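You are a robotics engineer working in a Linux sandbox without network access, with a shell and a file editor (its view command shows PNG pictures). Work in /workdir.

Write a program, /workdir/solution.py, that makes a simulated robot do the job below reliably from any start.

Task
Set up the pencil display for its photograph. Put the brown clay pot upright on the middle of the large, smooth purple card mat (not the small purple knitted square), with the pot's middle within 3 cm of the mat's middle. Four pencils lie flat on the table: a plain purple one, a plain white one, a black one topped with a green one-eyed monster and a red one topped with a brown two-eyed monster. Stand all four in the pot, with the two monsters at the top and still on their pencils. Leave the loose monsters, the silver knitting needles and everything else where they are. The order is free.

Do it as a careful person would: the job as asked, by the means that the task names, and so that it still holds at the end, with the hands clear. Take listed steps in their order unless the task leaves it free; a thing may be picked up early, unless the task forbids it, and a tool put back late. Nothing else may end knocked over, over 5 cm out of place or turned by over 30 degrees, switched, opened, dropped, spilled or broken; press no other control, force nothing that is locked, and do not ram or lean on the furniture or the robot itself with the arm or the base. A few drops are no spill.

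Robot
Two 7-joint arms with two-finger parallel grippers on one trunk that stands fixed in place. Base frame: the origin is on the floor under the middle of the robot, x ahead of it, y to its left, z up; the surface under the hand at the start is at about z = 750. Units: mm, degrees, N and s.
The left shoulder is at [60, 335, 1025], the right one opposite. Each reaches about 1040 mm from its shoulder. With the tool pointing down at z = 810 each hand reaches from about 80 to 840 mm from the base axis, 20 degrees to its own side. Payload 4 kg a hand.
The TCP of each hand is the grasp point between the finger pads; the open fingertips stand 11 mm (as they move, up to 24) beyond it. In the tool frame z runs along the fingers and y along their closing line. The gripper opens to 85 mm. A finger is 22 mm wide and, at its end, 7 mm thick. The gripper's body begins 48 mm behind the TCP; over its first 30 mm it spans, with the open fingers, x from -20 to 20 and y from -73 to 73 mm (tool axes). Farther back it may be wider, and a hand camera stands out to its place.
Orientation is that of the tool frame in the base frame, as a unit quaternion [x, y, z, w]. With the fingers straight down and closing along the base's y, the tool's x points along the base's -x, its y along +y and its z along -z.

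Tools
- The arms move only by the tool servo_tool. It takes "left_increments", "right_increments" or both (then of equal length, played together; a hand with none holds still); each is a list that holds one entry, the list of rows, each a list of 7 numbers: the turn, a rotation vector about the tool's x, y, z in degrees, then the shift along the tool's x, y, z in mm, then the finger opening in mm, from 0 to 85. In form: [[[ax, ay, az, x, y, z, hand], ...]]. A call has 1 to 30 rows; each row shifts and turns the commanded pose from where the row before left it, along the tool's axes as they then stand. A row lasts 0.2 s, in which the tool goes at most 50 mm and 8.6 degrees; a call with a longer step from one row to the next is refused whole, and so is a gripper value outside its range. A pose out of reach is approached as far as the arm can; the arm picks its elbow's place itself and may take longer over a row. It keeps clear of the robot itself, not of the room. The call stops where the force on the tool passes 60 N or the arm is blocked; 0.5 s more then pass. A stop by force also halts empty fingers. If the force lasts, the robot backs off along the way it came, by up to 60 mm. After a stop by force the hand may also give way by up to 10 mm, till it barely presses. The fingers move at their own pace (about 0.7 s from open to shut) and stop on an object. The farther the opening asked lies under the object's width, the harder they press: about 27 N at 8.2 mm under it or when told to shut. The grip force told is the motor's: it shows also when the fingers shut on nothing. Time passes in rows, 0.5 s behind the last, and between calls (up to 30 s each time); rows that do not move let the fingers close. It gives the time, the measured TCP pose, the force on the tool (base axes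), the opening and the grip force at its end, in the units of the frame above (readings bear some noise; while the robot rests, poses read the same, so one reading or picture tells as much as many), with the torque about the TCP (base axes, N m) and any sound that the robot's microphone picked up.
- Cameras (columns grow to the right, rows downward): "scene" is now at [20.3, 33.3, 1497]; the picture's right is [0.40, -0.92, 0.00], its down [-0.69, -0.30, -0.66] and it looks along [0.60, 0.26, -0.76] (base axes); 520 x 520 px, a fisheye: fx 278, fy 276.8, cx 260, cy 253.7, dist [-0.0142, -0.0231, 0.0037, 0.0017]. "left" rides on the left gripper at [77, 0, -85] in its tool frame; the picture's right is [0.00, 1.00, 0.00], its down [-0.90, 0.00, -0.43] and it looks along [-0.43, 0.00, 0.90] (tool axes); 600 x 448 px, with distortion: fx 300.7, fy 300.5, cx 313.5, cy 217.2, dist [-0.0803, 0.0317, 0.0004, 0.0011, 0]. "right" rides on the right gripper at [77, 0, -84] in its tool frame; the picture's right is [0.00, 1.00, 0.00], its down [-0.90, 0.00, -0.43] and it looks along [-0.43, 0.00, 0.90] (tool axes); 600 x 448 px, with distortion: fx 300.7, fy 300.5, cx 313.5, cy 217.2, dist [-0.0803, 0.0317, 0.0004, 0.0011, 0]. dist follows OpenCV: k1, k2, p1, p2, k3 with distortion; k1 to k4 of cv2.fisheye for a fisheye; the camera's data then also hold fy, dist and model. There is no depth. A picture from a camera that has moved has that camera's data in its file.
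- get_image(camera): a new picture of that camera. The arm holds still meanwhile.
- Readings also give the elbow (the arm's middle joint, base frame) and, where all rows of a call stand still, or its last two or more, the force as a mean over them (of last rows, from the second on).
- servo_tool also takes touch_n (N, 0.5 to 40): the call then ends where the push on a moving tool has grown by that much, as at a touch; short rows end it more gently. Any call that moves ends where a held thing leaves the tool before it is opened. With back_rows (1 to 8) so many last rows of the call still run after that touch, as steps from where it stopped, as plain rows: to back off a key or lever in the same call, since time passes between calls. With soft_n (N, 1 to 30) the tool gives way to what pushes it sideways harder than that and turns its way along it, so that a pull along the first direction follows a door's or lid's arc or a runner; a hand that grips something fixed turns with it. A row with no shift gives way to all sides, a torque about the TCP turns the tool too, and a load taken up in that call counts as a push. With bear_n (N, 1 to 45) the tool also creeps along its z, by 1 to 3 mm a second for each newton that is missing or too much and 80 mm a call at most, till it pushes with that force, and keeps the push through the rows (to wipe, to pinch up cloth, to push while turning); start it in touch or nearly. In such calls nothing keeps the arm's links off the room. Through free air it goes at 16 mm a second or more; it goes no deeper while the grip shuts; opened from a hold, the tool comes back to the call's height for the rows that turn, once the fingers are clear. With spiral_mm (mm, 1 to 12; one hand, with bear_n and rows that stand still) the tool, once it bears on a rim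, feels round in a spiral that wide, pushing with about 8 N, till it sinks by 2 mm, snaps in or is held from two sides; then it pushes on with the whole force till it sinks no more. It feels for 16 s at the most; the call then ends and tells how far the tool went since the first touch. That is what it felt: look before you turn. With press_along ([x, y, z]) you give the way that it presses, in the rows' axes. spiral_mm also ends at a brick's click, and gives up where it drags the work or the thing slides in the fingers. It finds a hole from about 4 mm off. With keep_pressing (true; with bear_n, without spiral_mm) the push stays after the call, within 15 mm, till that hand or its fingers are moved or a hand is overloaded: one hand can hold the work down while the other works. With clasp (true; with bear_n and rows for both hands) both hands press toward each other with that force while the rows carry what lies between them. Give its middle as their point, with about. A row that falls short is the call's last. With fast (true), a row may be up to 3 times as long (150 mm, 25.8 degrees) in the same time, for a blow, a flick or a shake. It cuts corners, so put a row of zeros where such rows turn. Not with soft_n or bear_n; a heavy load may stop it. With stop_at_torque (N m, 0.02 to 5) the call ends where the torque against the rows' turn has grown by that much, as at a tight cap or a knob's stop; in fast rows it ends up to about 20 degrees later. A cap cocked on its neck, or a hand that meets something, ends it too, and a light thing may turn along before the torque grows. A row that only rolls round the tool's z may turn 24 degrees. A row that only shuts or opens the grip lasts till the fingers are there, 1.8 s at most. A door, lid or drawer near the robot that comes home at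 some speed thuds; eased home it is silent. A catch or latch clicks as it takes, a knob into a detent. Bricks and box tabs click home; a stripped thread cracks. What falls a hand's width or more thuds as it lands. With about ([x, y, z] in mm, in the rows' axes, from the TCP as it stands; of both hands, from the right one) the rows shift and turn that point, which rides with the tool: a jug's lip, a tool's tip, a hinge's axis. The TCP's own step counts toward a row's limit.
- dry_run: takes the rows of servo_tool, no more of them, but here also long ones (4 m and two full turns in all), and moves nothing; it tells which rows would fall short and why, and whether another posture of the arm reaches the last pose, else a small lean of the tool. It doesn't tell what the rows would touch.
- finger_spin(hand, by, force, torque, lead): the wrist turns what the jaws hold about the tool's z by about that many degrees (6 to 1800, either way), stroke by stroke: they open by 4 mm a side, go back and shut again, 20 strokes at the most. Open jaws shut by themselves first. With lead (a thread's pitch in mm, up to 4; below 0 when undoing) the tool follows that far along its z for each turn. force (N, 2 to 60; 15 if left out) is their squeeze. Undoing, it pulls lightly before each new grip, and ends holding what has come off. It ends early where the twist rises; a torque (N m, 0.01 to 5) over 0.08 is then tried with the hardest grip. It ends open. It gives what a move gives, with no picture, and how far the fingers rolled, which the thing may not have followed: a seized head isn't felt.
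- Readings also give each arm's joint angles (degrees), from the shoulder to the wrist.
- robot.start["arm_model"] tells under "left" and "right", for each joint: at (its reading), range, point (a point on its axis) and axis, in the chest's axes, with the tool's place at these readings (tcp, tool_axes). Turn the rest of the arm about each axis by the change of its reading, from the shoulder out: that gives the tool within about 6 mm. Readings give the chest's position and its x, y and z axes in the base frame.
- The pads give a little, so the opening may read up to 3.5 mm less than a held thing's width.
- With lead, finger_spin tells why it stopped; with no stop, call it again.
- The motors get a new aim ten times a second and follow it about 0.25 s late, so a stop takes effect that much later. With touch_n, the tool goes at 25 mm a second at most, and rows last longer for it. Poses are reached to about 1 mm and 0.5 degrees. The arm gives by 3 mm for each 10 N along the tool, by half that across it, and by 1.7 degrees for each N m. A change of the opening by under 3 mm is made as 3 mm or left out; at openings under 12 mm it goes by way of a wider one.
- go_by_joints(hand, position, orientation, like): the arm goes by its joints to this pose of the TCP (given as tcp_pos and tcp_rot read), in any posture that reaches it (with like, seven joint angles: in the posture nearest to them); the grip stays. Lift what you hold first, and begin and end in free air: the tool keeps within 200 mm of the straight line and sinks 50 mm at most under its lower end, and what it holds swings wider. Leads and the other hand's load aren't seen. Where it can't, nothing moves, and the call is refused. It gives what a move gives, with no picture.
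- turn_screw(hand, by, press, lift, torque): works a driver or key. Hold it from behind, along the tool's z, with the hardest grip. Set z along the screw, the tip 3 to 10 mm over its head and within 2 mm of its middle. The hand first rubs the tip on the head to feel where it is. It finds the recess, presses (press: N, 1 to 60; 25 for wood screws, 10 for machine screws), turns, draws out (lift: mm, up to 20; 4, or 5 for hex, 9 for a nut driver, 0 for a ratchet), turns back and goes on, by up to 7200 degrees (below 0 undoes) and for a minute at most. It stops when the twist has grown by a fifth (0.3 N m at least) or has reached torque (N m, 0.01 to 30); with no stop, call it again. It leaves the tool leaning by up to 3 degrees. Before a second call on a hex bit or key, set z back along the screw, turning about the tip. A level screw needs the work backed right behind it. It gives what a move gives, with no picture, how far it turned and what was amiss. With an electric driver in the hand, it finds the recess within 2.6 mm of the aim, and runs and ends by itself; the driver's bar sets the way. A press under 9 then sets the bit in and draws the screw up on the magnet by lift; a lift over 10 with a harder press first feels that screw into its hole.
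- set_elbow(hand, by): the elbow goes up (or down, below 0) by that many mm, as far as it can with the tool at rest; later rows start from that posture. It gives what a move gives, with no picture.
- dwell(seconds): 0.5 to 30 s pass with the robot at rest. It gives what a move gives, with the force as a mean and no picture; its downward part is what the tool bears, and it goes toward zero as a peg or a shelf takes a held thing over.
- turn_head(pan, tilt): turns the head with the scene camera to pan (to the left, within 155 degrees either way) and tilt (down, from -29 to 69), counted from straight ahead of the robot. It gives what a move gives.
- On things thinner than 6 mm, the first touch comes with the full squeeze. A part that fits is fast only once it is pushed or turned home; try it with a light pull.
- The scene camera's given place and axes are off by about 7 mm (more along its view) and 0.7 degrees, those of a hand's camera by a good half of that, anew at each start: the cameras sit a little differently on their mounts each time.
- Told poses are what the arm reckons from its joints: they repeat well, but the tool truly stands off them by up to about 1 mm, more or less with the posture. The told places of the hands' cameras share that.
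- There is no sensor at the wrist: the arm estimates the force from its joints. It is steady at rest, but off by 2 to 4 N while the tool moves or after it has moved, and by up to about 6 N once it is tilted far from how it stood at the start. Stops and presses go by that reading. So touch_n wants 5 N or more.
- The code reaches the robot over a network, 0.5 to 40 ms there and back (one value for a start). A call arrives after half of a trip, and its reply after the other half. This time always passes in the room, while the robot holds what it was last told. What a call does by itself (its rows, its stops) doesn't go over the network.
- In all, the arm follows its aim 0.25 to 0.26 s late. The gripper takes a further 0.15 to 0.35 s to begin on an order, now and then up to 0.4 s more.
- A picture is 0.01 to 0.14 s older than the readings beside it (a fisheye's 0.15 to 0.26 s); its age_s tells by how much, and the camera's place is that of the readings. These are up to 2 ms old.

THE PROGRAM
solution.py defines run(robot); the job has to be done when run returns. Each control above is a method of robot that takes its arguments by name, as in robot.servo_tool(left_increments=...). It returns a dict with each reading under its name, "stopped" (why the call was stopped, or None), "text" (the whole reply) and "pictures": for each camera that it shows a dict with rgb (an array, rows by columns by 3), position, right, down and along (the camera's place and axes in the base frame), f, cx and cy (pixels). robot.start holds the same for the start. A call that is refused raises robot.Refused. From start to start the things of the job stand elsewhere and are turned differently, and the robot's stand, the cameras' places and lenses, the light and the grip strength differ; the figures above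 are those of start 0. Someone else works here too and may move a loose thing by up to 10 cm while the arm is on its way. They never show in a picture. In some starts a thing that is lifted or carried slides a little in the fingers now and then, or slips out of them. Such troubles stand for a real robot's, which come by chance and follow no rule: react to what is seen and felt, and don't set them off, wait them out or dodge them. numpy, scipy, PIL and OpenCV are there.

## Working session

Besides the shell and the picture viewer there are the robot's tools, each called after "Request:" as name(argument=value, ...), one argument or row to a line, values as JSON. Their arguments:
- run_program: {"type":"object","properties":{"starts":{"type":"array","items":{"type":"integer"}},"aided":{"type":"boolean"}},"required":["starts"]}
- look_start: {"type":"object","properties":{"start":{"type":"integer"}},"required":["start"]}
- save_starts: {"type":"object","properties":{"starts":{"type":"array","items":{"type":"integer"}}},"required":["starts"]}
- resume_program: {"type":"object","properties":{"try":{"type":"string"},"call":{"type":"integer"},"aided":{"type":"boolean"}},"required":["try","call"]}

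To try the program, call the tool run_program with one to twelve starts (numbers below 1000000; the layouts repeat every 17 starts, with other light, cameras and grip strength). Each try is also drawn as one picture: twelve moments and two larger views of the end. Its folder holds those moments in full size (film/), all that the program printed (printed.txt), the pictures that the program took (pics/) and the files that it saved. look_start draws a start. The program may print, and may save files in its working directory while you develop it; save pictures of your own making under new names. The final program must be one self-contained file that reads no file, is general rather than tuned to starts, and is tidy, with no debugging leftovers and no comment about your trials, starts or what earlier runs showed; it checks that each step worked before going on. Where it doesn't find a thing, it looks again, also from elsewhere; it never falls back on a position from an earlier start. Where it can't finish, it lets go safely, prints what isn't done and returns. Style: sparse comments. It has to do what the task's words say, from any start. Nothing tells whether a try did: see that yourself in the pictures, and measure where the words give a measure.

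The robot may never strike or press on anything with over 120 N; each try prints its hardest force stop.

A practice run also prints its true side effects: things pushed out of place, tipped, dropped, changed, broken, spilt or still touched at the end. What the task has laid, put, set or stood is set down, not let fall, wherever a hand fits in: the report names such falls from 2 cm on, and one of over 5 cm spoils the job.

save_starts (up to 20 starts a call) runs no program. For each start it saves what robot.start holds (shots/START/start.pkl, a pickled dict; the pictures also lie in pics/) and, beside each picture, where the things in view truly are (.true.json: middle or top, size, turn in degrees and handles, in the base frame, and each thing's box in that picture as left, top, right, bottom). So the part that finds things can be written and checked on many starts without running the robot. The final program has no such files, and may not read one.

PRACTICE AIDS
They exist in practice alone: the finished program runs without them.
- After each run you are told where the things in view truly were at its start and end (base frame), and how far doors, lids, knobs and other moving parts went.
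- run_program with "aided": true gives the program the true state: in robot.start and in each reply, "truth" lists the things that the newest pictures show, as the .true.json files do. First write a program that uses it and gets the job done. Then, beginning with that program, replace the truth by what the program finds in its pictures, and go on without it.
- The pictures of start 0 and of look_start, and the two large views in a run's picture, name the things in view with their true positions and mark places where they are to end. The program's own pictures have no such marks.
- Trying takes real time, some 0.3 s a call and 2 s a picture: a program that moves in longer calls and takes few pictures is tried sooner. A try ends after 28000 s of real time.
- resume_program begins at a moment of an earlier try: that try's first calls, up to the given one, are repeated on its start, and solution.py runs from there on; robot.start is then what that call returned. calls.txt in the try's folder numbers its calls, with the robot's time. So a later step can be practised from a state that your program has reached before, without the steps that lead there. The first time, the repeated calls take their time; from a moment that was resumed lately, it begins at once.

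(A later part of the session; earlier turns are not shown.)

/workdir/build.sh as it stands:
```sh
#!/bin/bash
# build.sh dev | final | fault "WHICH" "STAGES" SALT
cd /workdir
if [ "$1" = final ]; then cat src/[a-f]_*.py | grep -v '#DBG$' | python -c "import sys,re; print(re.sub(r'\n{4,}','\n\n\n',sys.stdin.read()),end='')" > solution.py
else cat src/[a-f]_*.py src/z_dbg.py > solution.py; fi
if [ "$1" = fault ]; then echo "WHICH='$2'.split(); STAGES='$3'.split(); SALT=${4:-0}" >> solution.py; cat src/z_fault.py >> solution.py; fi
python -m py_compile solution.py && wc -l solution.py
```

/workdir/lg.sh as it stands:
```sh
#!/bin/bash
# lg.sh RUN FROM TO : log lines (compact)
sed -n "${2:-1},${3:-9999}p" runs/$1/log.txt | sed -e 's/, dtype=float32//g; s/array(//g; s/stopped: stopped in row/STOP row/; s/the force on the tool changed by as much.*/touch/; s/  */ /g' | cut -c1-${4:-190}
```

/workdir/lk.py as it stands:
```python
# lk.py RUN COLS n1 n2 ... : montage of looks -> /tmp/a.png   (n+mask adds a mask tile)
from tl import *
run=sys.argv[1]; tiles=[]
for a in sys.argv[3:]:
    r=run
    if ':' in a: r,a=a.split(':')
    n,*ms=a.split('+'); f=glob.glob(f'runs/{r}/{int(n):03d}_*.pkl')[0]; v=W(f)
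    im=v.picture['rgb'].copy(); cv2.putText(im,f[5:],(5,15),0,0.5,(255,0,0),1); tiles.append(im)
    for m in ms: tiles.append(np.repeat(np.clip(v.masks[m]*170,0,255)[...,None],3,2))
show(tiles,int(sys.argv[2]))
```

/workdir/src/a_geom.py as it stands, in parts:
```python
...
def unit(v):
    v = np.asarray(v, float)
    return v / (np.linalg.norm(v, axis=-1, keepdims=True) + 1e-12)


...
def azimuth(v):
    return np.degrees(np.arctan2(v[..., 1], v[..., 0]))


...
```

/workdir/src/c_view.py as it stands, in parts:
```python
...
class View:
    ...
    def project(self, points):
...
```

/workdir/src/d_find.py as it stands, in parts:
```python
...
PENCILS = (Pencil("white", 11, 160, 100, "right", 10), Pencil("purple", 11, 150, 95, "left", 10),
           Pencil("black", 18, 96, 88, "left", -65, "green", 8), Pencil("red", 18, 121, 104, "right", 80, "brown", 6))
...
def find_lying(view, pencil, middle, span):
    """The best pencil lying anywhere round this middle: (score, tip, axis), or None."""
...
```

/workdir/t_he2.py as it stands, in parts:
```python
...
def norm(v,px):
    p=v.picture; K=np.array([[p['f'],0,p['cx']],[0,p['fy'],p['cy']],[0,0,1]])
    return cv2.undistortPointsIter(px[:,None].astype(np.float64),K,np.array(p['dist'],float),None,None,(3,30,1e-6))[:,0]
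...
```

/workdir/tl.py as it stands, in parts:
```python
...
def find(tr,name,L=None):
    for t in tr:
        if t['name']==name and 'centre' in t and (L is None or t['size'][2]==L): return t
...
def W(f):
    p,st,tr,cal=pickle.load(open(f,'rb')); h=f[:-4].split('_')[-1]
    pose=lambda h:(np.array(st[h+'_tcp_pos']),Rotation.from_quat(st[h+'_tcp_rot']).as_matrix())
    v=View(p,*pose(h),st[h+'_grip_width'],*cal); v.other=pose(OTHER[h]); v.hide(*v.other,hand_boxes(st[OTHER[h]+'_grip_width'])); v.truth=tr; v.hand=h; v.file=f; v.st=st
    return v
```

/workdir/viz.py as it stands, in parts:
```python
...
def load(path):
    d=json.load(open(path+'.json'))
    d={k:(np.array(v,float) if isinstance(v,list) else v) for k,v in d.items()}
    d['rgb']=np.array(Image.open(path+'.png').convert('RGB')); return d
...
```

Request:
run_program(
  starts=[0,1,3],
  aided=true,
)

```text
start 0: the program ran to its end; ended at 383 s after 217 calls; force stops 0; side effects: none; picture: runs/015_start0/film.png
truly, at the start (base frame, mm): clay pot middle [573.0, -104.0, 783.0], turned -60.0 degrees; display mat middle [836.0, 0.0, 751.0], turned -90.0 degrees; blunt pencil middle [520.0, 115.0, 754.0], turned -90.0 degrees; clay pot top [573.0, -104.0, 755.0], turned -60.0 degrees; blunt pencil middle [440.0, -140.0, 754.0], turned -90.0 degrees; pencil middle [413.0, 36.0, 761.0], turned -14.0 degrees; pencil middle [309.0, -25.0, 759.0], turned -92.0 degrees; three-eyed monster topper middle [538.0, -211.0, 771.0], turned -76.0 degrees; eyeless monster topper middle [535.0, -309.0, 766.0], turned -98.0 degrees; shaggy monster topper middle [638.0, -235.0, 773.0], turned -110.0 degrees; one-eyed monster topper middle [403.0, -26.0, 765.0], turned -14.0 degrees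; row counter button middle [560.0, 235.0, 774.0], slid to -0.0 (shut 0.0, open 4.0); eyeless monster topper middle [629.0, -305.0, 766.0], turned -80.0 degrees; row counter middle [570.0, 235.0, 761.0], turned -90.0 degrees; yarn oddment middle [520.0, 300.0, 766.0], turned -90.0 degrees; yarn strand middle [634.0, 145.0, 751.0]
truly, at the end (base frame, mm): clay pot middle [839.0, 1.0, 784.0], turned -59.0 degrees; display mat middle [836.0, 0.0, 751.0], turned -90.0 degrees; blunt pencil middle [854.0, 20.0, 823.0], turned 171.0 degrees; clay pot top [839.0, 1.0, 756.0], turned -59.0 degrees; blunt pencil middle [860.0, 14.0, 823.0], turned -97.0 degrees; pencil middle [847.0, -16.0, 813.0], turned -17.0 degrees; pencil middle [829.0, 24.0, 822.0], turned 144.0 degrees; knitting mill crank middle [590.0, 431.0, 918.0], turned to 0.0 degrees (shut 0.0, open 360.0); needle ring middle [590.0, 545.0, 901.0], turned to 0.0 degrees (shut 0.0, open 360.0); yarn oddment middle [520.0, 300.0, 766.0], turned -90.0 degrees; eyeless monster topper middle [535.0, -309.0, 766.0], turned -98.0 degrees; yarn oddment middle [580.0, 312.0, 766.0], turned -40.0 degrees; knitted square middle [526.0, -434.0, 753.0], its own corners [[487.0, -381.0, 754.0], [494.0, -481.0, 753.0], [563.0, -487.0, 753.0], [556.0, -387.0, 753.0]], 100% lying open; three-eyed monster topper middle [538.0, -211.0, 771.0], turned -76.0 degrees; row counter middle [570.0, 235.0, 761.0], turned -90.0 degrees; eyeless monster topper middle [629.0, -305.0, 766.0], turned -80.0 degrees
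truly, parts that move: row counter button slides from 0 (shut) to 4 (open) mm: -0 at the start, -0 to -0 on the way, -0 at the end; knitting mill crank turns from 0 (shut) to 360 (open) degrees: 0 at the start, 0 to 0 on the way, 0 at the end; needle ring turns from 0 (shut) to 360 (open) degrees: 0 at the start, 0 to 0 on the way, 0 at the end
Looking again: injected drop
Looking again: injected drop
The display is set up.

start 1: the program ran to its end; ended at 453 s after 268 calls; force stops 0; side effects: none; picture: runs/015_start1/film.png
truly, at the start (base frame, mm): clay pot middle [627.0, 57.0, 783.0], turned -46.0 degrees; display mat middle [836.0, 50.0, 751.0], turned -90.0 degrees; blunt pencil middle [520.0, 165.0, 754.0], turned -90.0 degrees; clay pot top [627.0, 57.0, 755.0], turned -46.0 degrees; blunt pencil middle [440.0, -90.0, 754.0], turned -90.0 degrees; pencil middle [413.0, 86.0, 761.0], turned -14.0 degrees; pencil middle [309.0, 25.0, 759.0], turned -92.0 degrees; three-eyed monster topper middle [538.0, -161.0, 771.0], turned -76.0 degrees; one-eyed monster topper middle [403.0, 24.0, 765.0], turned -14.0 degrees; row counter button middle [560.0, 285.0, 774.0], slid to -0.0 (shut 0.0, open 4.0); knitting mill crank middle [590.0, 481.0, 918.0], turned to 0.0 degrees (shut 0.0, open 360.0); row counter middle [570.0, 285.0, 761.0], turned -90.0 degrees; yarn oddment middle [520.0, 350.0, 766.0], turned -90.0 degrees; eyeless monster topper middle [535.0, -259.0, 766.0], turned -98.0 degrees; shaggy monster topper middle [638.0, -185.0, 773.0], turned -110.0 degrees; yarn oddment middle [580.0, 362.0, 766.0], turned -40.0 degrees
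truly, at the end (base frame, mm): clay pot middle [839.0, 49.0, 784.0], turned -45.0 degrees; display mat middle [836.0, 50.0, 751.0], turned -90.0 degrees; blunt pencil middle [849.0, 71.0, 823.0], turned -160.0 degrees; clay pot top [839.0, 49.0, 756.0], turned -45.0 degrees; blunt pencil middle [865.0, 51.0, 825.0], turned -65.0 degrees; pencil middle [841.0, 32.0, 812.0], turned -153.0 degrees; pencil middle [835.0, 74.0, 823.0], turned 136.0 degrees; knitting mill crank middle [590.0, 481.0, 918.0], turned to 0.0 degrees (shut 0.0, open 360.0); yarn oddment middle [520.0, 350.0, 766.0], turned -90.0 degrees; eyeless monster topper middle [535.0, -259.0, 766.0], turned -98.0 degrees; knitted square middle [526.0, -384.0, 753.0], its own corners [[487.0, -331.0, 754.0], [494.0, -432.0, 753.0], [563.0, -437.0, 753.0], [556.0, -337.0, 753.0]], 100% lying open; needle ring middle [590.0, 595.0, 901.0], turned to 0.0 degrees (shut 0.0, open 360.0); yarn oddment middle [580.0, 362.0, 766.0], turned -40.0 degrees; row counter middle [570.0, 285.0, 761.0], turned -90.0 degrees; knitted eye middle [510.0, -485.0, 764.0], turned -90.0 degrees; knitted eye middle [550.0, -485.0, 764.0], turned 60.0 degrees
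truly, parts that move: row counter button slides from 0 (shut) to 4 (open) mm: -0 at the start, -0 to -0 on the way, -0 at the end; knitting mill crank turns from 0 (shut) to 360 (open) degrees: 0 at the start, 0 to 0 on the way, 0 at the end; needle ring turns from 0 (shut) to 360 (open) degrees: 0 at the start, 0 to 0 on the way, 0 at the end
Looking again: injected drop
Looking again: injected drop
The display is set up.

start 3: the program ran to its end; ended at 395 s after 222 calls; force stops 0; side effects: topper green was pushed out of place; topper green was dropped, not set down; picture: runs/015_start3/film.png
truly, at the start (base frame, mm): clay pot middle [692.0, -107.0, 783.0], turned 175.0 degrees; display mat middle [886.0, -50.0, 751.0], turned -90.0 degrees; blunt pencil middle [570.0, 65.0, 754.0], turned -90.0 degrees; clay pot top [692.0, -107.0, 755.0], turned 175.0 degrees; blunt pencil middle [490.0, -190.0, 754.0], turned -90.0 degrees; pencil middle [463.0, -14.0, 761.0], turned -14.0 degrees; pencil middle [359.0, -75.0, 759.0], turned -92.0 degrees; row counter button middle [610.0, 185.0, 774.0], slid to -0.0 (shut 0.0, open 4.0); three-eyed monster topper middle [588.0, -261.0, 771.0], turned -76.0 degrees; row counter middle [620.0, 185.0, 761.0], turned -90.0 degrees; yarn oddment middle [570.0, 250.0, 766.0], turned -90.0 degrees; one-eyed monster topper middle [453.0, -76.0, 765.0], turned -14.0 degrees; eyeless monster topper middle [585.0, -359.0, 766.0], turned -98.0 degrees; yarn strand middle [684.0, 95.0, 751.0]; yarn oddment middle [630.0, 262.0, 766.0], turned -40.0 degrees; knitting mill crank middle [640.0, 381.0, 918.0], turned to 0.0 degrees (shut 0.0, open 360.0)
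truly, at the end (base frame, mm): clay pot middle [883.0, -50.0, 784.0], turned 170.0 degrees; display mat middle [886.0, -50.0, 751.0], turned -90.0 degrees; blunt pencil middle [896.0, -30.0, 823.0], turned 178.0 degrees; clay pot top [883.0, -50.0, 756.0], turned 170.0 degrees; blunt pencil middle [904.0, -36.0, 824.0], turned -127.0 degrees; pencil middle [891.0, -67.0, 812.0], turned -69.0 degrees; pencil middle [884.0, -30.0, 824.0], turned 144.0 degrees; knitting mill crank middle [640.0, 381.0, 918.0], turned to 0.0 degrees (shut 0.0, open 360.0); needle ring middle [640.0, 495.0, 901.0], turned to 0.0 degrees (shut 0.0, open 360.0); eyeless monster topper middle [585.0, -359.0, 766.0], turned -98.0 degrees; yarn oddment middle [570.0, 250.0, 766.0], turned -90.0 degrees; three-eyed monster topper middle [588.0, -261.0, 771.0], turned -76.0 degrees; yarn oddment middle [630.0, 262.0, 766.0], turned -40.0 degrees; knitted square middle [576.0, -484.0, 753.0], its own corners [[537.0, -431.0, 754.0], [544.0, -532.0, 753.0], [613.0, -537.0, 753.0], [606.0, -437.0, 753.0]], 100% lying open; eyeless monster topper middle [679.0, -356.0, 766.0], turned -80.0 degrees; row counter middle [620.0, 185.0, 761.0], turned -90.0 degrees
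truly, parts that move: row counter button slides from 0 (shut) to 4 (open) mm: -0 at the start, -0 to -0 on the way, -0 at the end; knitting mill crank turns from 0 (shut) to 360 (open) degrees: 0 at the start, 0 to 0 on the way, 0 at the end; needle ring turns from 0 (shut) to 360 (open) degrees: 0 at the start, 0 to 0 on the way, 0 at the end; counter reset button slides from 0 (shut) to 4 (open) mm: -0 at the start, -0 to -0 on the way, -0 at the end
Looking again: injected drop
Looking again: injected drop
The display is set up.
```

```bash
cd /workdir && python sm.py 015; python - <<'E'
from tl import *
for r in ('015_start3','015_start1','015_start0'):
  last=None
  for f in sorted(glob.glob(f'runs/{r}/*.pkl')):
    tr=pickle.load(open(f,'rb'))[2]; s=''
    for nm,L in(('one-eyed monster topper',135),('two-eyed monster topper',157)):
        m=find(tr,nm); t=find(tr,'pencil',L)
        s+=' %s'%(round(np.linalg.norm(np.array(m['centre'])-t['centre'])/2)*2 if m and t else '-')
    if s!=last and '-' not in s: print(f[5:],s,find(tr,'one-eyed monster topper')['centre'],find(tr,'pencil',135)['centre']); last=s
E
```

```text
015_start0    t383  we:32/34/z823 pe:52/27/z823 bk:-65/34/z813 rd:113/35/z822 | 136:INJECT lift  | 137:cted drop | 140:MOVE black [413  36 761]>[396  44 761] | 197:INJECT lift  | 198:cted drop
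015_start1    t453  we:4/32/z825 pe:66/28/z823 bk:-83/35/z812 rd:99/32/z823 | 165:INJECT mid  | 166:cted drop | 169:MOVE black [413  86 761]>[720  86 761] | 241:INJECT lift  | 242:cted drop
015_start3    t395  we:34/33/z824 pe:57/27/z823 bk:-65/35/z812 rd:87/31/z824 | 14:MOVE pot [ 692 -107  783]>[ 726 -166  783] | 15:MOVE pot [ 726 -166  783]>[ 734 -180  783] | 139:INJECT lift  | 140:cted drop | 143:MOVE black [463 -14 761]>[468  -2 760] | 200:INJECT lift  | 201:cted drop
015_start3/001_overview_right.pkl  62 80 [453.0, -76.0, 765.0] [463.0, -14.0, 761.0]
015_start3/041_overview_left.pkl  66 80 [458.0, -67.0, 765.0] [468.0, -2.0, 760.0]
015_start3/060_see_held_left.pkl  64 80 [896.0, -107.0, 862.0] [891.0, -67.0, 812.0]
015_start3/061_see_held_left.pkl  64 78 [896.0, -107.0, 862.0] [891.0, -67.0, 812.0]
015_start1/001_overview_right.pkl  62 80 [403.0, 24.0, 765.0] [413.0, 86.0, 761.0]
015_start1/074_see_held_left.pkl  62 78 [847.0, 13.0, 873.0] [842.0, 38.0, 816.0]
015_start1/076_see_held_left.pkl  62 80 [847.0, 13.0, 873.0] [842.0, 38.0, 816.0]
015_start1/077_sight_pot_left.pkl  62 78 [842.0, -1.0, 865.0] [841.0, 32.0, 812.0]
015_start0/001_overview_right.pkl  62 80 [403.0, -26.0, 765.0] [413.0, 36.0, 761.0]
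015_start0/055_descend_right.pkl  62 78 [851.0, -55.0, 862.0] [847.0, -16.0, 813.0]
015_start0/060_see_held_left.pkl  62 80 [851.0, -55.0, 862.0] [847.0, -16.0, 813.0]
015_start0/061_sight_pot_left.pkl  62 78 [851.0, -55.0, 862.0] [847.0, -16.0, 813.0]
```

View /workdir/runs/015_start3/film.png

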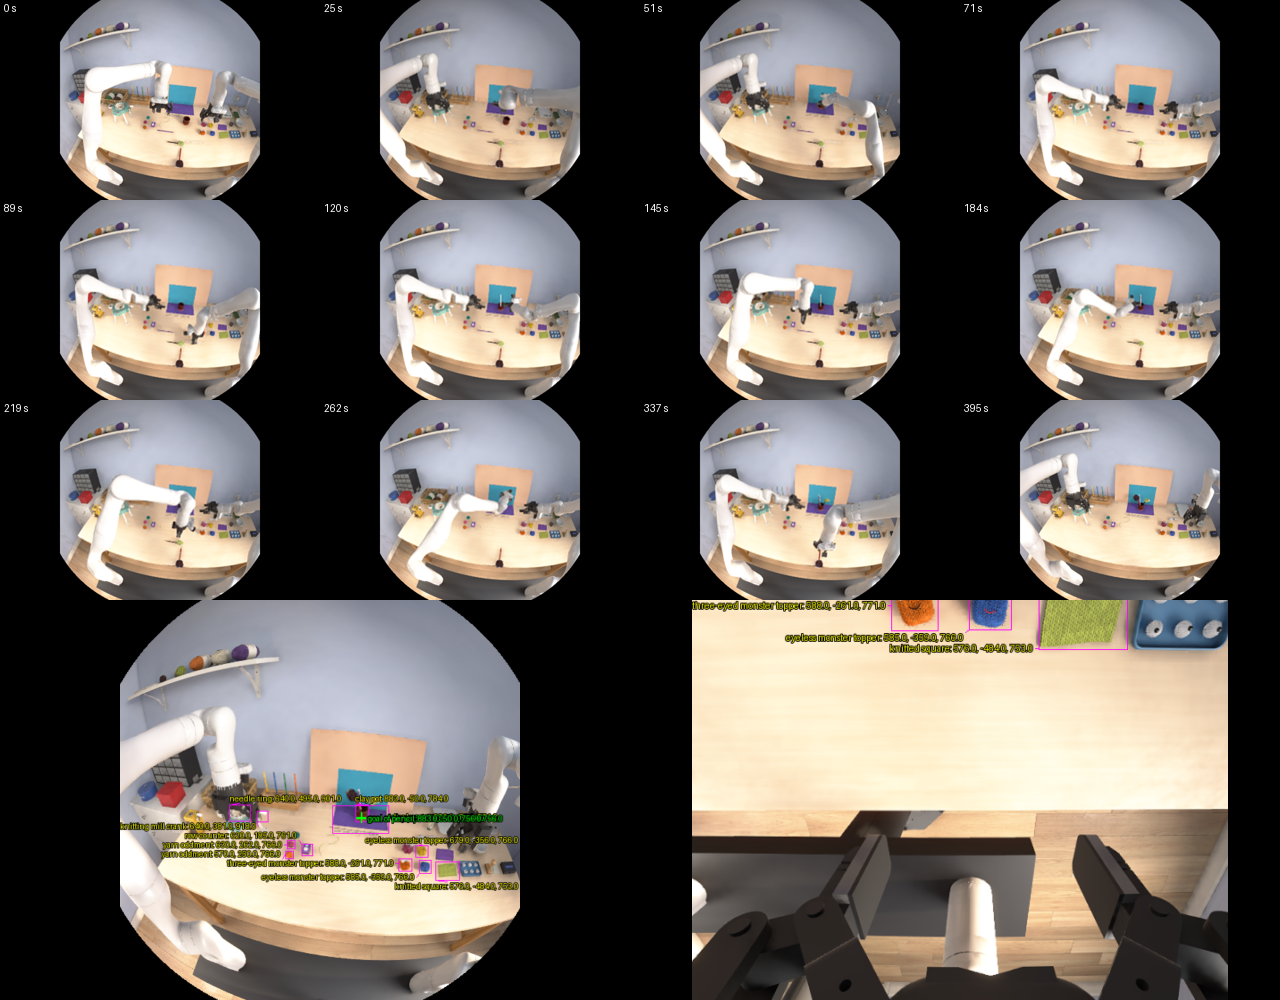

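```bash
cd /workdir && ./build.sh fault "white purple" "mid before before over" 1
```

```text
1339 solution.py
```

Request:
run_program(
  starts=[0,1,3,5],
  aided=true,
)

```text
start 0: the program ran to its end; ended at 850 s after 548 calls; force stops 0; side effects: none; picture: runs/016_start0/film.png
truly, at the start (base frame, mm): clay pot middle [573.0, -104.0, 783.0], turned -60.0 degrees; display mat middle [836.0, 0.0, 751.0], turned -90.0 degrees; blunt pencil middle [520.0, 115.0, 754.0], turned -90.0 degrees; clay pot top [573.0, -104.0, 755.0], turned -60.0 degrees; blunt pencil middle [440.0, -140.0, 754.0], turned -90.0 degrees; pencil middle [413.0, 36.0, 761.0], turned -14.0 degrees; pencil middle [309.0, -25.0, 759.0], turned -92.0 degrees; three-eyed monster topper middle [538.0, -211.0, 771.0], turned -76.0 degrees; eyeless monster topper middle [535.0, -309.0, 766.0], turned -98.0 degrees; shaggy monster topper middle [638.0, -235.0, 773.0], turned -110.0 degrees; one-eyed monster topper middle [403.0, -26.0, 765.0], turned -14.0 degrees; row counter button middle [560.0, 235.0, 774.0], slid to -0.0 (shut 0.0, open 4.0); eyeless monster topper middle [629.0, -305.0, 766.0], turned -80.0 degrees; row counter middle [570.0, 235.0, 761.0], turned -90.0 degrees; yarn oddment middle [520.0, 300.0, 766.0], turned -90.0 degrees; yarn strand middle [634.0, 145.0, 751.0]
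truly, at the end (base frame, mm): clay pot middle [839.0, 2.0, 784.0], turned -59.0 degrees; display mat middle [836.0, -1.0, 751.0], turned -90.0 degrees; blunt pencil middle [800.0, 56.0, 756.0], turned 94.0 degrees; clay pot top [839.0, 2.0, 756.0], turned -59.0 degrees; blunt pencil middle [862.0, 12.0, 825.0], turned 101.0 degrees; pencil middle [851.0, -13.0, 813.0], turned 8.0 degrees; pencil middle [840.0, 26.0, 821.0], turned 132.0 degrees; knitting mill crank middle [590.0, 431.0, 918.0], turned to 0.0 degrees (shut 0.0, open 360.0); needle ring middle [590.0, 545.0, 901.0], turned to 0.0 degrees (shut 0.0, open 360.0); yarn oddment middle [520.0, 300.0, 766.0], turned -90.0 degrees; eyeless monster topper middle [535.0, -309.0, 766.0], turned -98.0 degrees; yarn oddment middle [580.0, 312.0, 766.0], turned -40.0 degrees; knitted square middle [526.0, -434.0, 753.0], its own corners [[487.0, -381.0, 754.0], [494.0, -481.0, 753.0], [563.0, -487.0, 753.0], [556.0, -387.0, 753.0]], 100% lying open; three-eyed monster topper middle [538.0, -211.0, 771.0], turned -76.0 degrees; row counter middle [570.0, 235.0, 761.0], turned -90.0 degrees; eyeless monster topper middle [629.0, -305.0, 766.0], turned -80.0 degrees
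truly, parts that move: row counter button slides from 0 (shut) to 4 (open) mm: -0 at the start, -0 to -0 on the way, -0 at the end; knitting mill crank turns from 0 (shut) to 360 (open) degrees: 0 at the start, 0 to 0 on the way, 0 at the end; needle ring turns from 0 (shut) to 360 (open) degrees: 0 at the start, 0 to 0 on the way, 0 at the end
Looking again: the white pencil left the fingers
Looking again: the white pencil sits badly in the fingers
Looking again: injected drop
Looking again: the purple pencil is no longer where it was
Looking again: the purple pencil is no longer where it was
Looking again: the purple pencil is no longer where it was
Looking again: the purple pencil is no longer where it was
Looking again: the purple pencil is no longer where it was
Not done: the purple pencil is not in the pot

start 1: the program ran to its end; ended at 863 s after 530 calls; force stops 0; side effects: none; picture: runs/016_start1/film.png
truly, at the start (base frame, mm): clay pot middle [627.0, 57.0, 783.0], turned -46.0 degrees; display mat middle [836.0, 50.0, 751.0], turned -90.0 degrees; blunt pencil middle [520.0, 165.0, 754.0], turned -90.0 degrees; clay pot top [627.0, 57.0, 755.0], turned -46.0 degrees; blunt pencil middle [440.0, -90.0, 754.0], turned -90.0 degrees; pencil middle [413.0, 86.0, 761.0], turned -14.0 degrees; pencil middle [309.0, 25.0, 759.0], turned -92.0 degrees; three-eyed monster topper middle [538.0, -161.0, 771.0], turned -76.0 degrees; one-eyed monster topper middle [403.0, 24.0, 765.0], turned -14.0 degrees; row counter button middle [560.0, 285.0, 774.0], slid to -0.0 (shut 0.0, open 4.0); knitting mill crank middle [590.0, 481.0, 918.0], turned to 0.0 degrees (shut 0.0, open 360.0); row counter middle [570.0, 285.0, 761.0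], turned -90.0 degrees; yarn oddment middle [520.0, 350.0, 766.0], turned -90.0 degrees; eyeless monster topper middle [535.0, -259.0, 766.0], turned -98.0 degrees; shaggy monster topper middle [638.0, -185.0, 773.0], turned -110.0 degrees; yarn oddment middle [580.0, 362.0, 766.0], turned -40.0 degrees
truly, at the end (base frame, mm): clay pot middle [839.0, 50.0, 784.0], turned -45.0 degrees; display mat middle [836.0, 50.0, 751.0], turned -90.0 degrees; blunt pencil middle [836.0, 144.0, 755.0], turned 14.0 degrees; clay pot top [839.0, 50.0, 756.0], turned -45.0 degrees; blunt pencil middle [862.0, 62.0, 825.0], turned -84.0 degrees; pencil middle [849.0, 34.0, 812.0], turned 1.0 degrees; pencil middle [842.0, 74.0, 821.0], turned 135.0 degrees; knitting mill crank middle [590.0, 481.0, 918.0], turned to 0.0 degrees (shut 0.0, open 360.0); yarn oddment middle [520.0, 350.0, 766.0], turned -90.0 degrees; eyeless monster topper middle [535.0, -259.0, 766.0], turned -98.0 degrees; knitted square middle [526.0, -384.0, 753.0], its own corners [[487.0, -331.0, 754.0], [494.0, -432.0, 753.0], [563.0, -437.0, 753.0], [556.0, -337.0, 753.0]], 100% lying open; needle ring middle [590.0, 595.0, 901.0], turned to 0.0 degrees (shut 0.0, open 360.0); yarn oddment middle [580.0, 362.0, 766.0], turned -40.0 degrees; row counter middle [570.0, 285.0, 761.0], turned -90.0 degrees; knitted eye middle [510.0, -485.0, 764.0], turned -90.0 degrees; knitted eye middle [550.0, -485.0, 764.0], turned 60.0 degrees
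truly, parts that move: row counter button slides from 0 (shut) to 4 (open) mm: -0 at the start, -0 to -0 on the way, -0 at the end; knitting mill crank turns from 0 (shut) to 360 (open) degrees: 0 at the start, 0 to 0 on the way, 0 at the end; needle ring turns from 0 (shut) to 360 (open) degrees: 0 at the start, 0 to 0 on the way, 0 at the end; counter reset button slides from 0 (shut) to 4 (open) mm: -0 at the start, -0 to -0 on the way, -0 at the end
Looking again: the white pencil left the fingers
Looking again: the white pencil sits badly in the fingers
Looking again: the right arm was stopped: stopped (right hand): the held thing left the tool; the commanded pose is now the measured one
Looking again: injected drop
Looking again: the purple pencil is no longer where it was
Looking again: the purple pencil is no longer where it was
Looking again: the purple pencil is no longer where it was
Looking again: the purple pencil is no longer where it was
Looking again: the purple pencil is no longer where it was
Not done: the purple pencil is not in the pot

start 3: the program ran to its end; ended at 565 s after 301 calls; force stops 0; side effects: none; picture: runs/016_start3/film.png
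truly, at the start (base frame, mm): clay pot middle [692.0, -107.0, 783.0], turned 175.0 degrees; display mat middle [886.0, -50.0, 751.0], turned -90.0 degrees; blunt pencil middle [570.0, 65.0, 754.0], turned -90.0 degrees; clay pot top [692.0, -107.0, 755.0], turned 175.0 degrees; blunt pencil middle [490.0, -190.0, 754.0], turned -90.0 degrees; pencil middle [463.0, -14.0, 761.0], turned -14.0 degrees; pencil middle [359.0, -75.0, 759.0], turned -92.0 degrees; row counter button middle [610.0, 185.0, 774.0], slid to -0.0 (shut 0.0, open 4.0); three-eyed monster topper middle [588.0, -261.0, 771.0], turned -76.0 degrees; row counter middle [620.0, 185.0, 761.0], turned -90.0 degrees; yarn oddment middle [570.0, 250.0, 766.0], turned -90.0 degrees; one-eyed monster topper middle [453.0, -76.0, 765.0], turned -14.0 degrees; eyeless monster topper middle [585.0, -359.0, 766.0], turned -98.0 degrees; yarn strand middle [684.0, 95.0, 751.0]; yarn oddment middle [630.0, 262.0, 766.0], turned -40.0 degrees; knitting mill crank middle [640.0, 381.0, 918.0], turned to 0.0 degrees (shut 0.0, open 360.0)
truly, at the end (base frame, mm): clay pot middle [887.0, -49.0, 784.0], turned 176.0 degrees; display mat middle [886.0, -50.0, 751.0], turned -90.0 degrees; blunt pencil middle [905.0, -34.0, 821.0], turned -139.0 degrees; clay pot top [887.0, -49.0, 756.0], turned 176.0 degrees; blunt pencil middle [913.0, -49.0, 827.0], turned -166.0 degrees; pencil middle [880.0, -67.0, 815.0], turned -75.0 degrees; pencil middle [888.0, -24.0, 824.0], turned 70.0 degrees; knitting mill crank middle [640.0, 381.0, 918.0], turned to 0.0 degrees (shut 0.0, open 360.0); needle ring middle [640.0, 495.0, 901.0], turned to 0.0 degrees (shut 0.0, open 360.0); eyeless monster topper middle [585.0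, -359.0, 766.0], turned -98.0 degrees; yarn oddment middle [570.0, 250.0, 766.0], turned -90.0 degrees; three-eyed monster topper middle [588.0, -261.0, 771.0], turned -76.0 degrees; yarn oddment middle [630.0, 262.0, 766.0], turned -40.0 degrees; knitted square middle [576.0, -484.0, 753.0], its own corners [[537.0, -431.0, 754.0], [544.0, -532.0, 753.0], [613.0, -537.0, 753.0], [606.0, -437.0, 753.0]], 100% lying open; eyeless monster topper middle [679.0, -356.0, 766.0], turned -80.0 degrees; row counter middle [620.0, 185.0, 761.0], turned -90.0 degrees
truly, parts that move: row counter button slides from 0 (shut) to 4 (open) mm: -0 at the start, -0 to -0 on the way, -0 at the end; knitting mill crank turns from 0 (shut) to 360 (open) degrees: 0 at the start, 0 to 0 on the way, 0 at the end; needle ring turns from 0 (shut) to 360 (open) degrees: 0 at the start, 0 to 0 on the way, 0 at the end; counter reset button slides from 0 (shut) to 4 (open) mm: -0 at the start, -0 to -0 on the way, -0 at the end
Looking again: the white pencil left the fingers
Looking again: the white pencil sits badly in the fingers
Looking again: the purple pencil left the fingers
Looking again: the purple pencil sits badly in the fingers
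The display is set up.

start 5: the program ran to its end; ended at 425 s after 248 calls; force stops 0; side effects: none; picture: runs/016_start5/film.png
truly, at the start (base frame, mm): clay pot middle [547.0, -150.0, 783.0], turned -78.0 degrees; display mat middle [836.0, -50.0, 751.0], turned -90.0 degrees; blunt pencil middle [520.0, 65.0, 754.0], turned -90.0 degrees; clay pot top [547.0, -150.0, 755.0], turned -78.0 degrees; blunt pencil middle [440.0, -190.0, 754.0], turned -90.0 degrees; pencil middle [413.0, -14.0, 761.0], turned -14.0 degrees; pencil middle [309.0, -75.0, 759.0], turned -92.0 degrees; three-eyed monster topper middle [538.0, -261.0, 771.0], turned -76.0 degrees; eyeless monster topper middle [535.0, -359.0, 766.0], turned -98.0 degrees; shaggy monster topper middle [638.0, -285.0, 773.0], turned -110.0 degrees; eyeless monster topper middle [629.0, -356.0, 766.0], turned -80.0 degrees; row counter button middle [560.0, 185.0, 774.0], slid to -0.0 (shut 0.0, open 4.0); one-eyed monster topper middle [403.0, -76.0, 765.0], turned -14.0 degrees; knitting mill crank middle [590.0, 381.0, 918.0], turned to 0.0 degrees (shut 0.0, open 360.0); yarn oddment middle [520.0, 250.0, 766.0], turned -90.0 degrees; row counter middle [570.0, 185.0, 761.0], turned -90.0 degrees
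truly, at the end (base frame, mm): clay pot middle [838.0, -53.0, 784.0], turned -78.0 degrees; display mat middle [836.0, -50.0, 751.0], turned -90.0 degrees; blunt pencil middle [857.0, -39.0, 820.0], turned 97.0 degrees; clay pot top [838.0, -53.0, 756.0], turned -78.0 degrees; blunt pencil middle [862.0, -63.0, 829.0], turned 133.0 degrees; pencil middle [834.0, -72.0, 815.0], turned -37.0 degrees; pencil middle [831.0, -29.0, 823.0], turned 114.0 degrees; knitting mill crank middle [590.0, 381.0, 918.0], turned to 0.0 degrees (shut 0.0, open 360.0); needle ring middle [590.0, 495.0, 901.0], turned to 0.0 degrees (shut 0.0, open 360.0); eyeless monster topper middle [535.0, -359.0, 766.0], turned -98.0 degrees; yarn oddment middle [520.0, 250.0, 766.0], turned -90.0 degrees; three-eyed monster topper middle [538.0, -261.0, 771.0], turned -76.0 degrees; yarn oddment middle [580.0, 262.0, 766.0], turned -40.0 degrees; knitted square middle [526.0, -484.0, 753.0], its own corners [[487.0, -431.0, 754.0], [494.0, -532.0, 753.0], [563.0, -537.0, 753.0], [556.0, -437.0, 753.0]], 100% lying open; eyeless monster topper middle [629.0, -356.0, 766.0], turned -80.0 degrees; shaggy monster topper middle [638.0, -285.0, 773.0], turned -110.0 degrees
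truly, parts that move: row counter button slides from 0 (shut) to 4 (open) mm: -0 at the start, -0 to -0 on the way, -0 at the end; knitting mill crank turns from 0 (shut) to 360 (open) degrees: 0 at the start, 0 to 0 on the way, 0 at the end; needle ring turns from 0 (shut) to 360 (open) degrees: 0 at the start, 0 to 0 on the way, 0 at the end
Looking again: the white pencil left the fingers
Looking again: the purple pencil left the fingers
Looking again: the purple pencil sits badly in the fingers
The display is set up.
```

```bash
cd /workdir && python sm.py 016; ./lg.sh 016_start0 1 400 200 | grep -v "travel\|plan cost\|standing?\|drift\|see_held (\|carry" | sed 's/ black(.*//; s/pot(839,[-0-9]*,784)\/0//' | sed -n '22,135p'
```

```text
016_start0    t850  we:23/32/z825 pe:126/91/z756 bk:-51/34/z813 rd:88/35/z821 | 14:MOVE pot [ 573 -104  783]>[530 -58 783] | 64:INJECT white before  | 65:white pencil left the fingers | 68:MOVE white [ 440 -140  754]>[837 -62 755] | 87:lay | 91:white pencil sits badly in the fingers | 94:MOVE white [837 -62 755]>[501 -84 754] | 149:INJECT mid  | 150:cted drop | 153:MOVE purple [520 115 754]>[799  56 756] | 220:purple pencil is no longer where it was | 286:purple pencil is no longer where it was | 348:purple pencil is no longer where it was | 415:purple pencil is no longer where it was | 462:purple pencil is no longer where it was
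016_start1    t863  we:28/31/z825 pe:92/90/z755 bk:-58/34/z812 rd:83/35/z821 | 59:INJECT white before  | 60:white pencil left the fingers | 63:MOVE white [440 -90 754]>[828 -10 755] | 82:lay | 85:stopped in row 11 (right hand): the held thing left the tool; the co | 86:white pencil sits badly in the fingers | 89:MOVE white [828 -10 755]>[483 -72 754] | 106:right arm was stopped: stopped (right hand): the | 109:MOVE white [483 -72 754]>[662  15 754] | 166:INJECT mid  | 167:cted drop | 170:MOVE purple [520 165 754]>[836 144 755] | 253:purple pencil is no longer where it was | 268:purple pencil is no longer where it was | 283:purple pencil is no longer where it was | 355:purple pencil is no longer where it was | 370:purple pencil is no longer where it was
016_start3    t565  we:0/149/z827 pe:40/31/z821 bk:-111/39/z815 rd:88/30/z824 | 55:INJECT white before  | 56:white pencil left the fingers | 59:MOVE white [ 490 -190  754]>[ 886 -101  755] | 78:lay | 82:white pencil sits badly in the fingers | 85:MOVE white [ 886 -101  755]>[528 -83 754] | 147:INJECT purple before  | 148:purple pencil left the fingers | 151:MOVE purple [570  65 754]>[799 -66 757] | 173:lay | 177:purple pencil sits badly in the fingers | 180:MOVE purple [799 -66 757]>[499  65 754]
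016_start5    t425  we:-23/26/z829 pe:36/32/z820 bk:-102/40/z815 rd:106/32/z823 | 63:INJECT white over  | 65:white pencil left the fingers | 91:INJECT purple before  | 92:purple pencil left the fingers | 95:MOVE purple [520  65 754]>[812  -2 755] | 114:lay | 118:purple pencil sits badly in the fingers | 121:MOVE purple [812  -2 755]>[583  58 755] | 231:slip red [-103.7    0.    19.8] [ 1.  0. -0.] True
 look 17 see_pot right t61 pot(838,2,784)/0 white(440,-140,754)/90 purple(520,115,754)/90
 = mat [837.2 2.2 750. ] pot [839.1 3.5 750. ] []
> inspect t61 cpu2
 look 18 sight_pot left t77 pot(838,2,784)/0 white(440,-140,754)/90 purple(520,115,754)/90
 look 19 sight_pot right t77 pot(838,2,784)/0 white(440,-140,754)/90 purple(520,115,754)/90
 pot [-0.8 -4. 0. ] [[ 3., -8., 0.]), [-2. , -4.5, 0. ])]
 aim [[-0.5 0.6 -0.1]
 [-0.3 -0.3 -0. ]]
 = mat [837.2 2.2 750. ] pot [839.1 3.5 750. ] []
> move_pencil white t77 cpu3
 look 20 reach_pencil right t86 pot(838,2,784)/0 white(440,-140,754)/90 purple(520,115,754)/90
 look 21 descend right t90 pot(838,2,784)/0 white(440,-140,754)/90 purple(520,115,754)/90
 descend 55 (0.69, 0.94, 1.0) [0. 0. 0.]
 look 22 descend right t92 pot(838,2,784)/0 white(440,-140,754)/90 purple(520,115,754)/90
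 descend 16 (0.59, 0.84, 1.0) [0.5 0. 0. ]
 STOP row 5 (right hand): touch
 touch [-0.2 -0.1 -0.6]
 look 23 descend right t95 pot(838,2,784)/0 white(440,-140,754)/90 purple(520,115,754)/90
 descend 0 (0.64, 0.96, 0.91) [0. 0. 0.]
 held ([-99.5, 0. , 21.6]), [ 1., -0., -0.])) 7.9
> stand right white t100 cpu4
 insertion [ 0 5 20 24] [0. 0. 0.]
 INJECT white before [760.2 -29.9 959.2]
TROUBLE the white pencil left the fingers
> move_pencil white t112 cpu4
 look 24 overview right t120 pot(838,2,784)/0 white(837,-62,755)/90 purple(520,115,754)/90
 look 25 overview right t122 pot(838,2,784)/0 white(837,-62,755)/90 purple(520,115,754)/90
 look 26 overview right t125 pot(838,2,784)/0 white(837,-62,755)/90 purple(520,115,754)/90
 look 27 reach_pencil right t130 pot(838,2,784)/0 white(837,-62,755)/90 purple(520,115,754)/90
 look 28 descend right t134 pot(838,2,784)/0 white(837,-62,755)/90 purple(520,115,754)/90
 descend 55 (0.75, 1.0, 1.0) [-0.2 1. 0. ]
 look 29 descend right t136 pot(838,2,784)/0 white(837,-62,755)/90 purple(520,115,754)/90
 descend 16 (0.72, 1.0, 0.95) [ 0.1 -0.5 0. ]
 STOP row 5 (right hand): touch
 touch [0.6 0.6 2.7]
 look 30 descend right t139 pot(838,2,784)/0 white(837,-62,755)/90 purple(520,115,754)/90
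 descend 0 (0.64, 1.0, 0.91) [-0.1 0.5 0. ]
 held ([-54.8, -0. , -23.6]), [0.7, 0. , 0.7])) 7.2
> stand right white t143 cpu5
> lay_down right white t143 cpu6
 STOP row 20 (right hand): touch
TROUBLE the white pencil sits badly in the fingers
> move_pencil white t165 cpu6
 look 31 overview right t169 pot(838,2,784)/0 white(501,-84,754)/90 purple(520,115,754)/90
 look 32 reach_pencil right t176 pot(838,2,784)/0 white(501,-84,754)/90 purple(520,115,754)/90
 look 33 descend right t180 pot(838,2,784)/0 white(501,-84,754)/90 purple(520,115,754)/90
 descend 55 (0.73, 0.98, 1.0) [0. 0. 0.]
 look 34 descend right t182 pot(838,2,784)/0 white(501,-84,754)/90 purple(520,115,754)/90
 descend 16 (0.58, 0.83, 1.0) [0.5 0. 0. ]
 STOP row 5 (right hand): touch
 touch [ 0.8 0.3 -0.5]
 look 35 descend right t185 pot(838,2,784)/0 white(501,-84,754)/90 purple(520,115,754)/90
 descend 0 (0.63, 0.88, 1.0) [-0.5 -0. 0. ]
 held ([-79.8, 0. , 20.3]), [1., 0., 0.])) 7.9
> stand right white t189 cpu6
 insertion [ 0 5 20 17] [0. 0. 0.]
 look 36 see_held left t201 pot(838,2,784)/0 white(761,-26,936)/17 purple(520,115,754)/90
 helderr white [ 0.3 0.4 -1.9] tilt-0 held [-79.8 0. 21.8] [1. 0. 0.] False
 look 37 see_held left t207 pot(838,2,784)/0 white(868,14,933)/17 purple(520,115,754)/90
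 helderr white [ 0.1 0.4 -0.1] tilt-0 held [-79.8 0. 20.4] [1. 0. 0.] False
 look 38 see_held left t210 pot(838,2,784)/0 white(864,12,884)/17 purple(520,115,754)/90
 helderr white [ 0.2 0.7 -0.5] tilt0 held [-79.8 0. 21.7] [ 1. 0. -0.] False
> withdraw right white t215 cpu8
> inspect t220 cpu8
 look 39 sight_pot left t227 pot(838,2,784)/0 white(862,11,822)/35 purple(520,115,754)/90
 look 40 sight_pot right t227 pot(838,2,784)/0 white(862,11,822)/35 purple(520,115,754)/90
 pot [ 0.5 -0.6 0. ] [[-2., 2., 0.]), [ 1. , -0.5, 0. ])]
 = mat [837.2 2.2 750. ] pot [839.6 2.9 750. ] [('white', 15, 35)]
> move_pencil purple t227 cpu8
 look 41 reach_pencil left t235 pot(838,2,784)/0 white(862,11,822)/35 purple(520,115,754)/90
 look 42 descend left t239 pot(838,2,784)/0 white(862,11,822)/35 purple(520,115,754)/90
 descend 55 (0.75, 1.0, 1.0) [-0.5 0. 0. ]
 look 43 descend left t241 pot(838,2,784)/0 white(862,11,822)/35 purple(520,115,754)/90
 descend 16 (0.75, 1.0, 1.0) [0. 0. 0.]
 STOP row 5 (left hand): touch
 touch [ 0.7 -0.7 -0.3]
 look 44 descend left t244 pot(838,2,784)/0 white(862,11,822)/35 purple(520,115,754)/90
 descend 0 (0.68, 1.0, 0.91) [-1. 0. 0.]
 held ([-94.4, -0. , 20.9]), [ 1., 0., -0.])) 7.9
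> stand left purple t248 cpu9
 insertion [ 0 5 20 17] [0. 1.2 0. ]
 INJECT mid [719. 70.2 970.5]
TROUBLE injected drop
> move_pencil purple t263 cpu9
 look 45 overview left t270 pot(838,2,784)/0 white(862,11,822)/35 purple(799,56,756)/91
 look 46 overview left t272 pot(838,2,784)/0 white(862,11,822)/35 purple(799,56,756)/91
 look 47 overview left t275 pot(838,2,784)/0 white(862,11,822)/35 purple(799,56,756)/91
 look 48 reach_pencil left t289 pot(838,2,784)/0 white(862,11,822)/35 purple(799,56,756)/91
 look 49 descend left t292 pot(838,2,784)/0 white(862,11,822)/35 purple(799,56,756)/91
 descend 55 (0.45, 0.7, 1.0) [0. 0. 0.]
 look 50 descend left t294 pot(838,2,784)/0 white(862,11,822)/35 purple(799,56,756)/91
 descend 16 (0.14, 0.39, 1.0) None
 look 51 reach_pencil left t296 pot(838,2,784)/0 white(862,11,822)/35 purple(799,56,756)/91
 look 52 reach_pencil left t300 pot(838,2,784)/0 white(862,11,822)/35 purple(799,56,756)/91
 look 53 descend left t305 pot(838,2,784)/0 white(862,11,822)/35 purple(799,56,756)/91
 descend 55 (0.52, 0.77, 1.0) [0. 0. 0.]
 look 54 descend left t307 pot(838,2,784)/0 white(862,11,822)/35 purple(799,56,756)/91
 descend 16 (0.34, 0.59, 1.0) [0. 0. 0.]
 STOP row 5 (left hand): touch
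 touch [ 0.5 -0.6 2. ]
 look 55 descend left t310 pot(838,2,784)/0 white(862,11,822)/35 purple(799,56,756)/91
 descend 0 (0.12, 0.37, 1.0) None
 look 56 reach_pencil left t312 pot(838,2,784)/0 white(862,11,822)/35 purple(799,56,756)/91
 look 57 descend left t315 pot(838,2,784)/0 white(862,11,822)/35 purple(799,56,756)/91
 descend 55 (0.47, 0.72, 1.0) [0. 0. 0.]
 look 58 descend left t317 pot(838,2,784)/0 white(862,11,822)/35 purple(799,56,756)/91
 descend 16 (0.37, 0.62, 1.0) [ 0. -0.5 0. ]
 STOP row 4 (left hand): touch
 touch [0.1 0. 2. ]
 look 59 descend left t320 pot(838,2,784)/0 white(862,11,822)/35 purple(799,56,756)/91
 descend 0 (0.07, 0.32, 1.0) None
 look 60 reach_pencil left t322 pot(838,2,784)/0 white(862,11,822)/35 purple(799,56,756)/91
 look 61 descend left t326 pot(838,2,784)/0 white(862,11,822)/35 purple(799,56,756)/91
 descend 55 (0.51, 0.76, 1.0) [ 0. -0.5 0. ]
```

```bash
cd /workdir && python lk.py 016_start0 3 48 50+purple 55+purple 016_start1:60; cat > t_pp.py <<'E'
from tl import *
for a in sys.argv[1:]:
    r,n=a.split(':'); f=glob.glob(f'runs/{r}/{int(n):03d}_*')[0]
    v=W(f); t=find(v.truth,'blunt pencil',150); c=np.array(t['centre'])
    fit=find_lying(v,PENCILS[1],c,100); print(f,t,fit and (fit[0],azimuth(fit[2])))
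    if not fit: continue
    ax=fit[2]; ac=unit(np.cross(ax,c-v.eye))
    for s in(-40,0,40):
        px=v.project(c+s*ax+np.array([-8,-5.5,-3,-1.8,0,1.8,3,5.5,8])[:,None]*ac).round().astype(int).clip(0,[599,447]); print(s,*cv2.blur(v.picture['rgb'],(3,3))[px[:,1],px[:,0]])
E
python t_pp.py 016_start0:48 016_start0:49 016_start0:54
```

```text
runs/016_start0/048_reach_pencil_left.pkl {'name': 'blunt pencil', 'centre': [799.0, 56.0, 756.0], 'size': [7.0, 8.0, 150.0], 'yaw': 94.0, 'tilt': 91, 'foot_top_z': [750.0, 763.0]} (np.float32(0.49006754), np.float64(-175.50000000000003))
-40 [ 63  51 113] [ 66  55 112] [121 107 162] [102  81 146] [ 76  50 123] [ 70  47 115] [ 58  43 100] [41 32 79] [43 35 82]
0 [ 67  54 122] [ 61  48 110] [103  71 147] [103  68 149] [ 98  63 147] [ 86  56 132] [ 63  39 104] [57 42 99] [ 62  49 110]
40 [ 73  60 126] [ 63  49 108] [101  70 146] [103  68 149] [107  69 157] [102  65 150] [ 91  59 137] [ 65  51 114] [ 70  55 123]
runs/016_start0/049_descend_left.pkl {'name': 'blunt pencil', 'centre': [799.0, 56.0, 756.0], 'size': [7.0, 8.0, 150.0], 'yaw': 94.0, 'tilt': 91, 'foot_top_z': [750.0, 763.0]} (np.float32(0.4929766), np.float64(-175.50000000000003))
-40 [ 57  46 106] [52 42 95] [121 107 155] [ 81  62 121] [ 67  46 111] [ 63  44 104] [56 45 96] [35 28 70] [40 33 78]
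0 [ 56  45 104] [51 39 95] [ 93  66 133] [ 87  58 130] [ 84  55 131] [ 80  51 124] [ 69  45 107] [50 38 89] [51 40 94]
40 [ 62  50 108] [ 57  46 100] [ 96  67 136] [ 94  61 136] [ 92  58 137] [ 87  54 129] [ 77  48 114] [57 44 99] [ 60  47 105]
runs/016_start0/054_descend_left.pkl {'name': 'blunt pencil', 'centre': [799.0, 56.0, 756.0], 'size': [7.0, 8.0, 150.0], 'yaw': 94.0, 'tilt': 91, 'foot_top_z': [750.0, 763.0]} (np.float32(0.38913518), np.float64(-175.50000000000003))
-40 [54 44 98] [50 40 92] [105  96 140] [ 73  57 112] [ 61  42 101] [55 40 93] [52 41 89] [31 24 63] [35 29 70]
0 [50 39 94] [44 34 82] [63 46 90] [52 36 78] [43 30 70] [38 26 63] [32 21 55] [38 29 70] [41 31 75]
40 [56 45 98] [49 38 85] [ 88  63 125] [ 86  56 126] [ 83  52 125] [ 79  48 118] [ 74  45 110] [52 40 90] [53 42 95]
```

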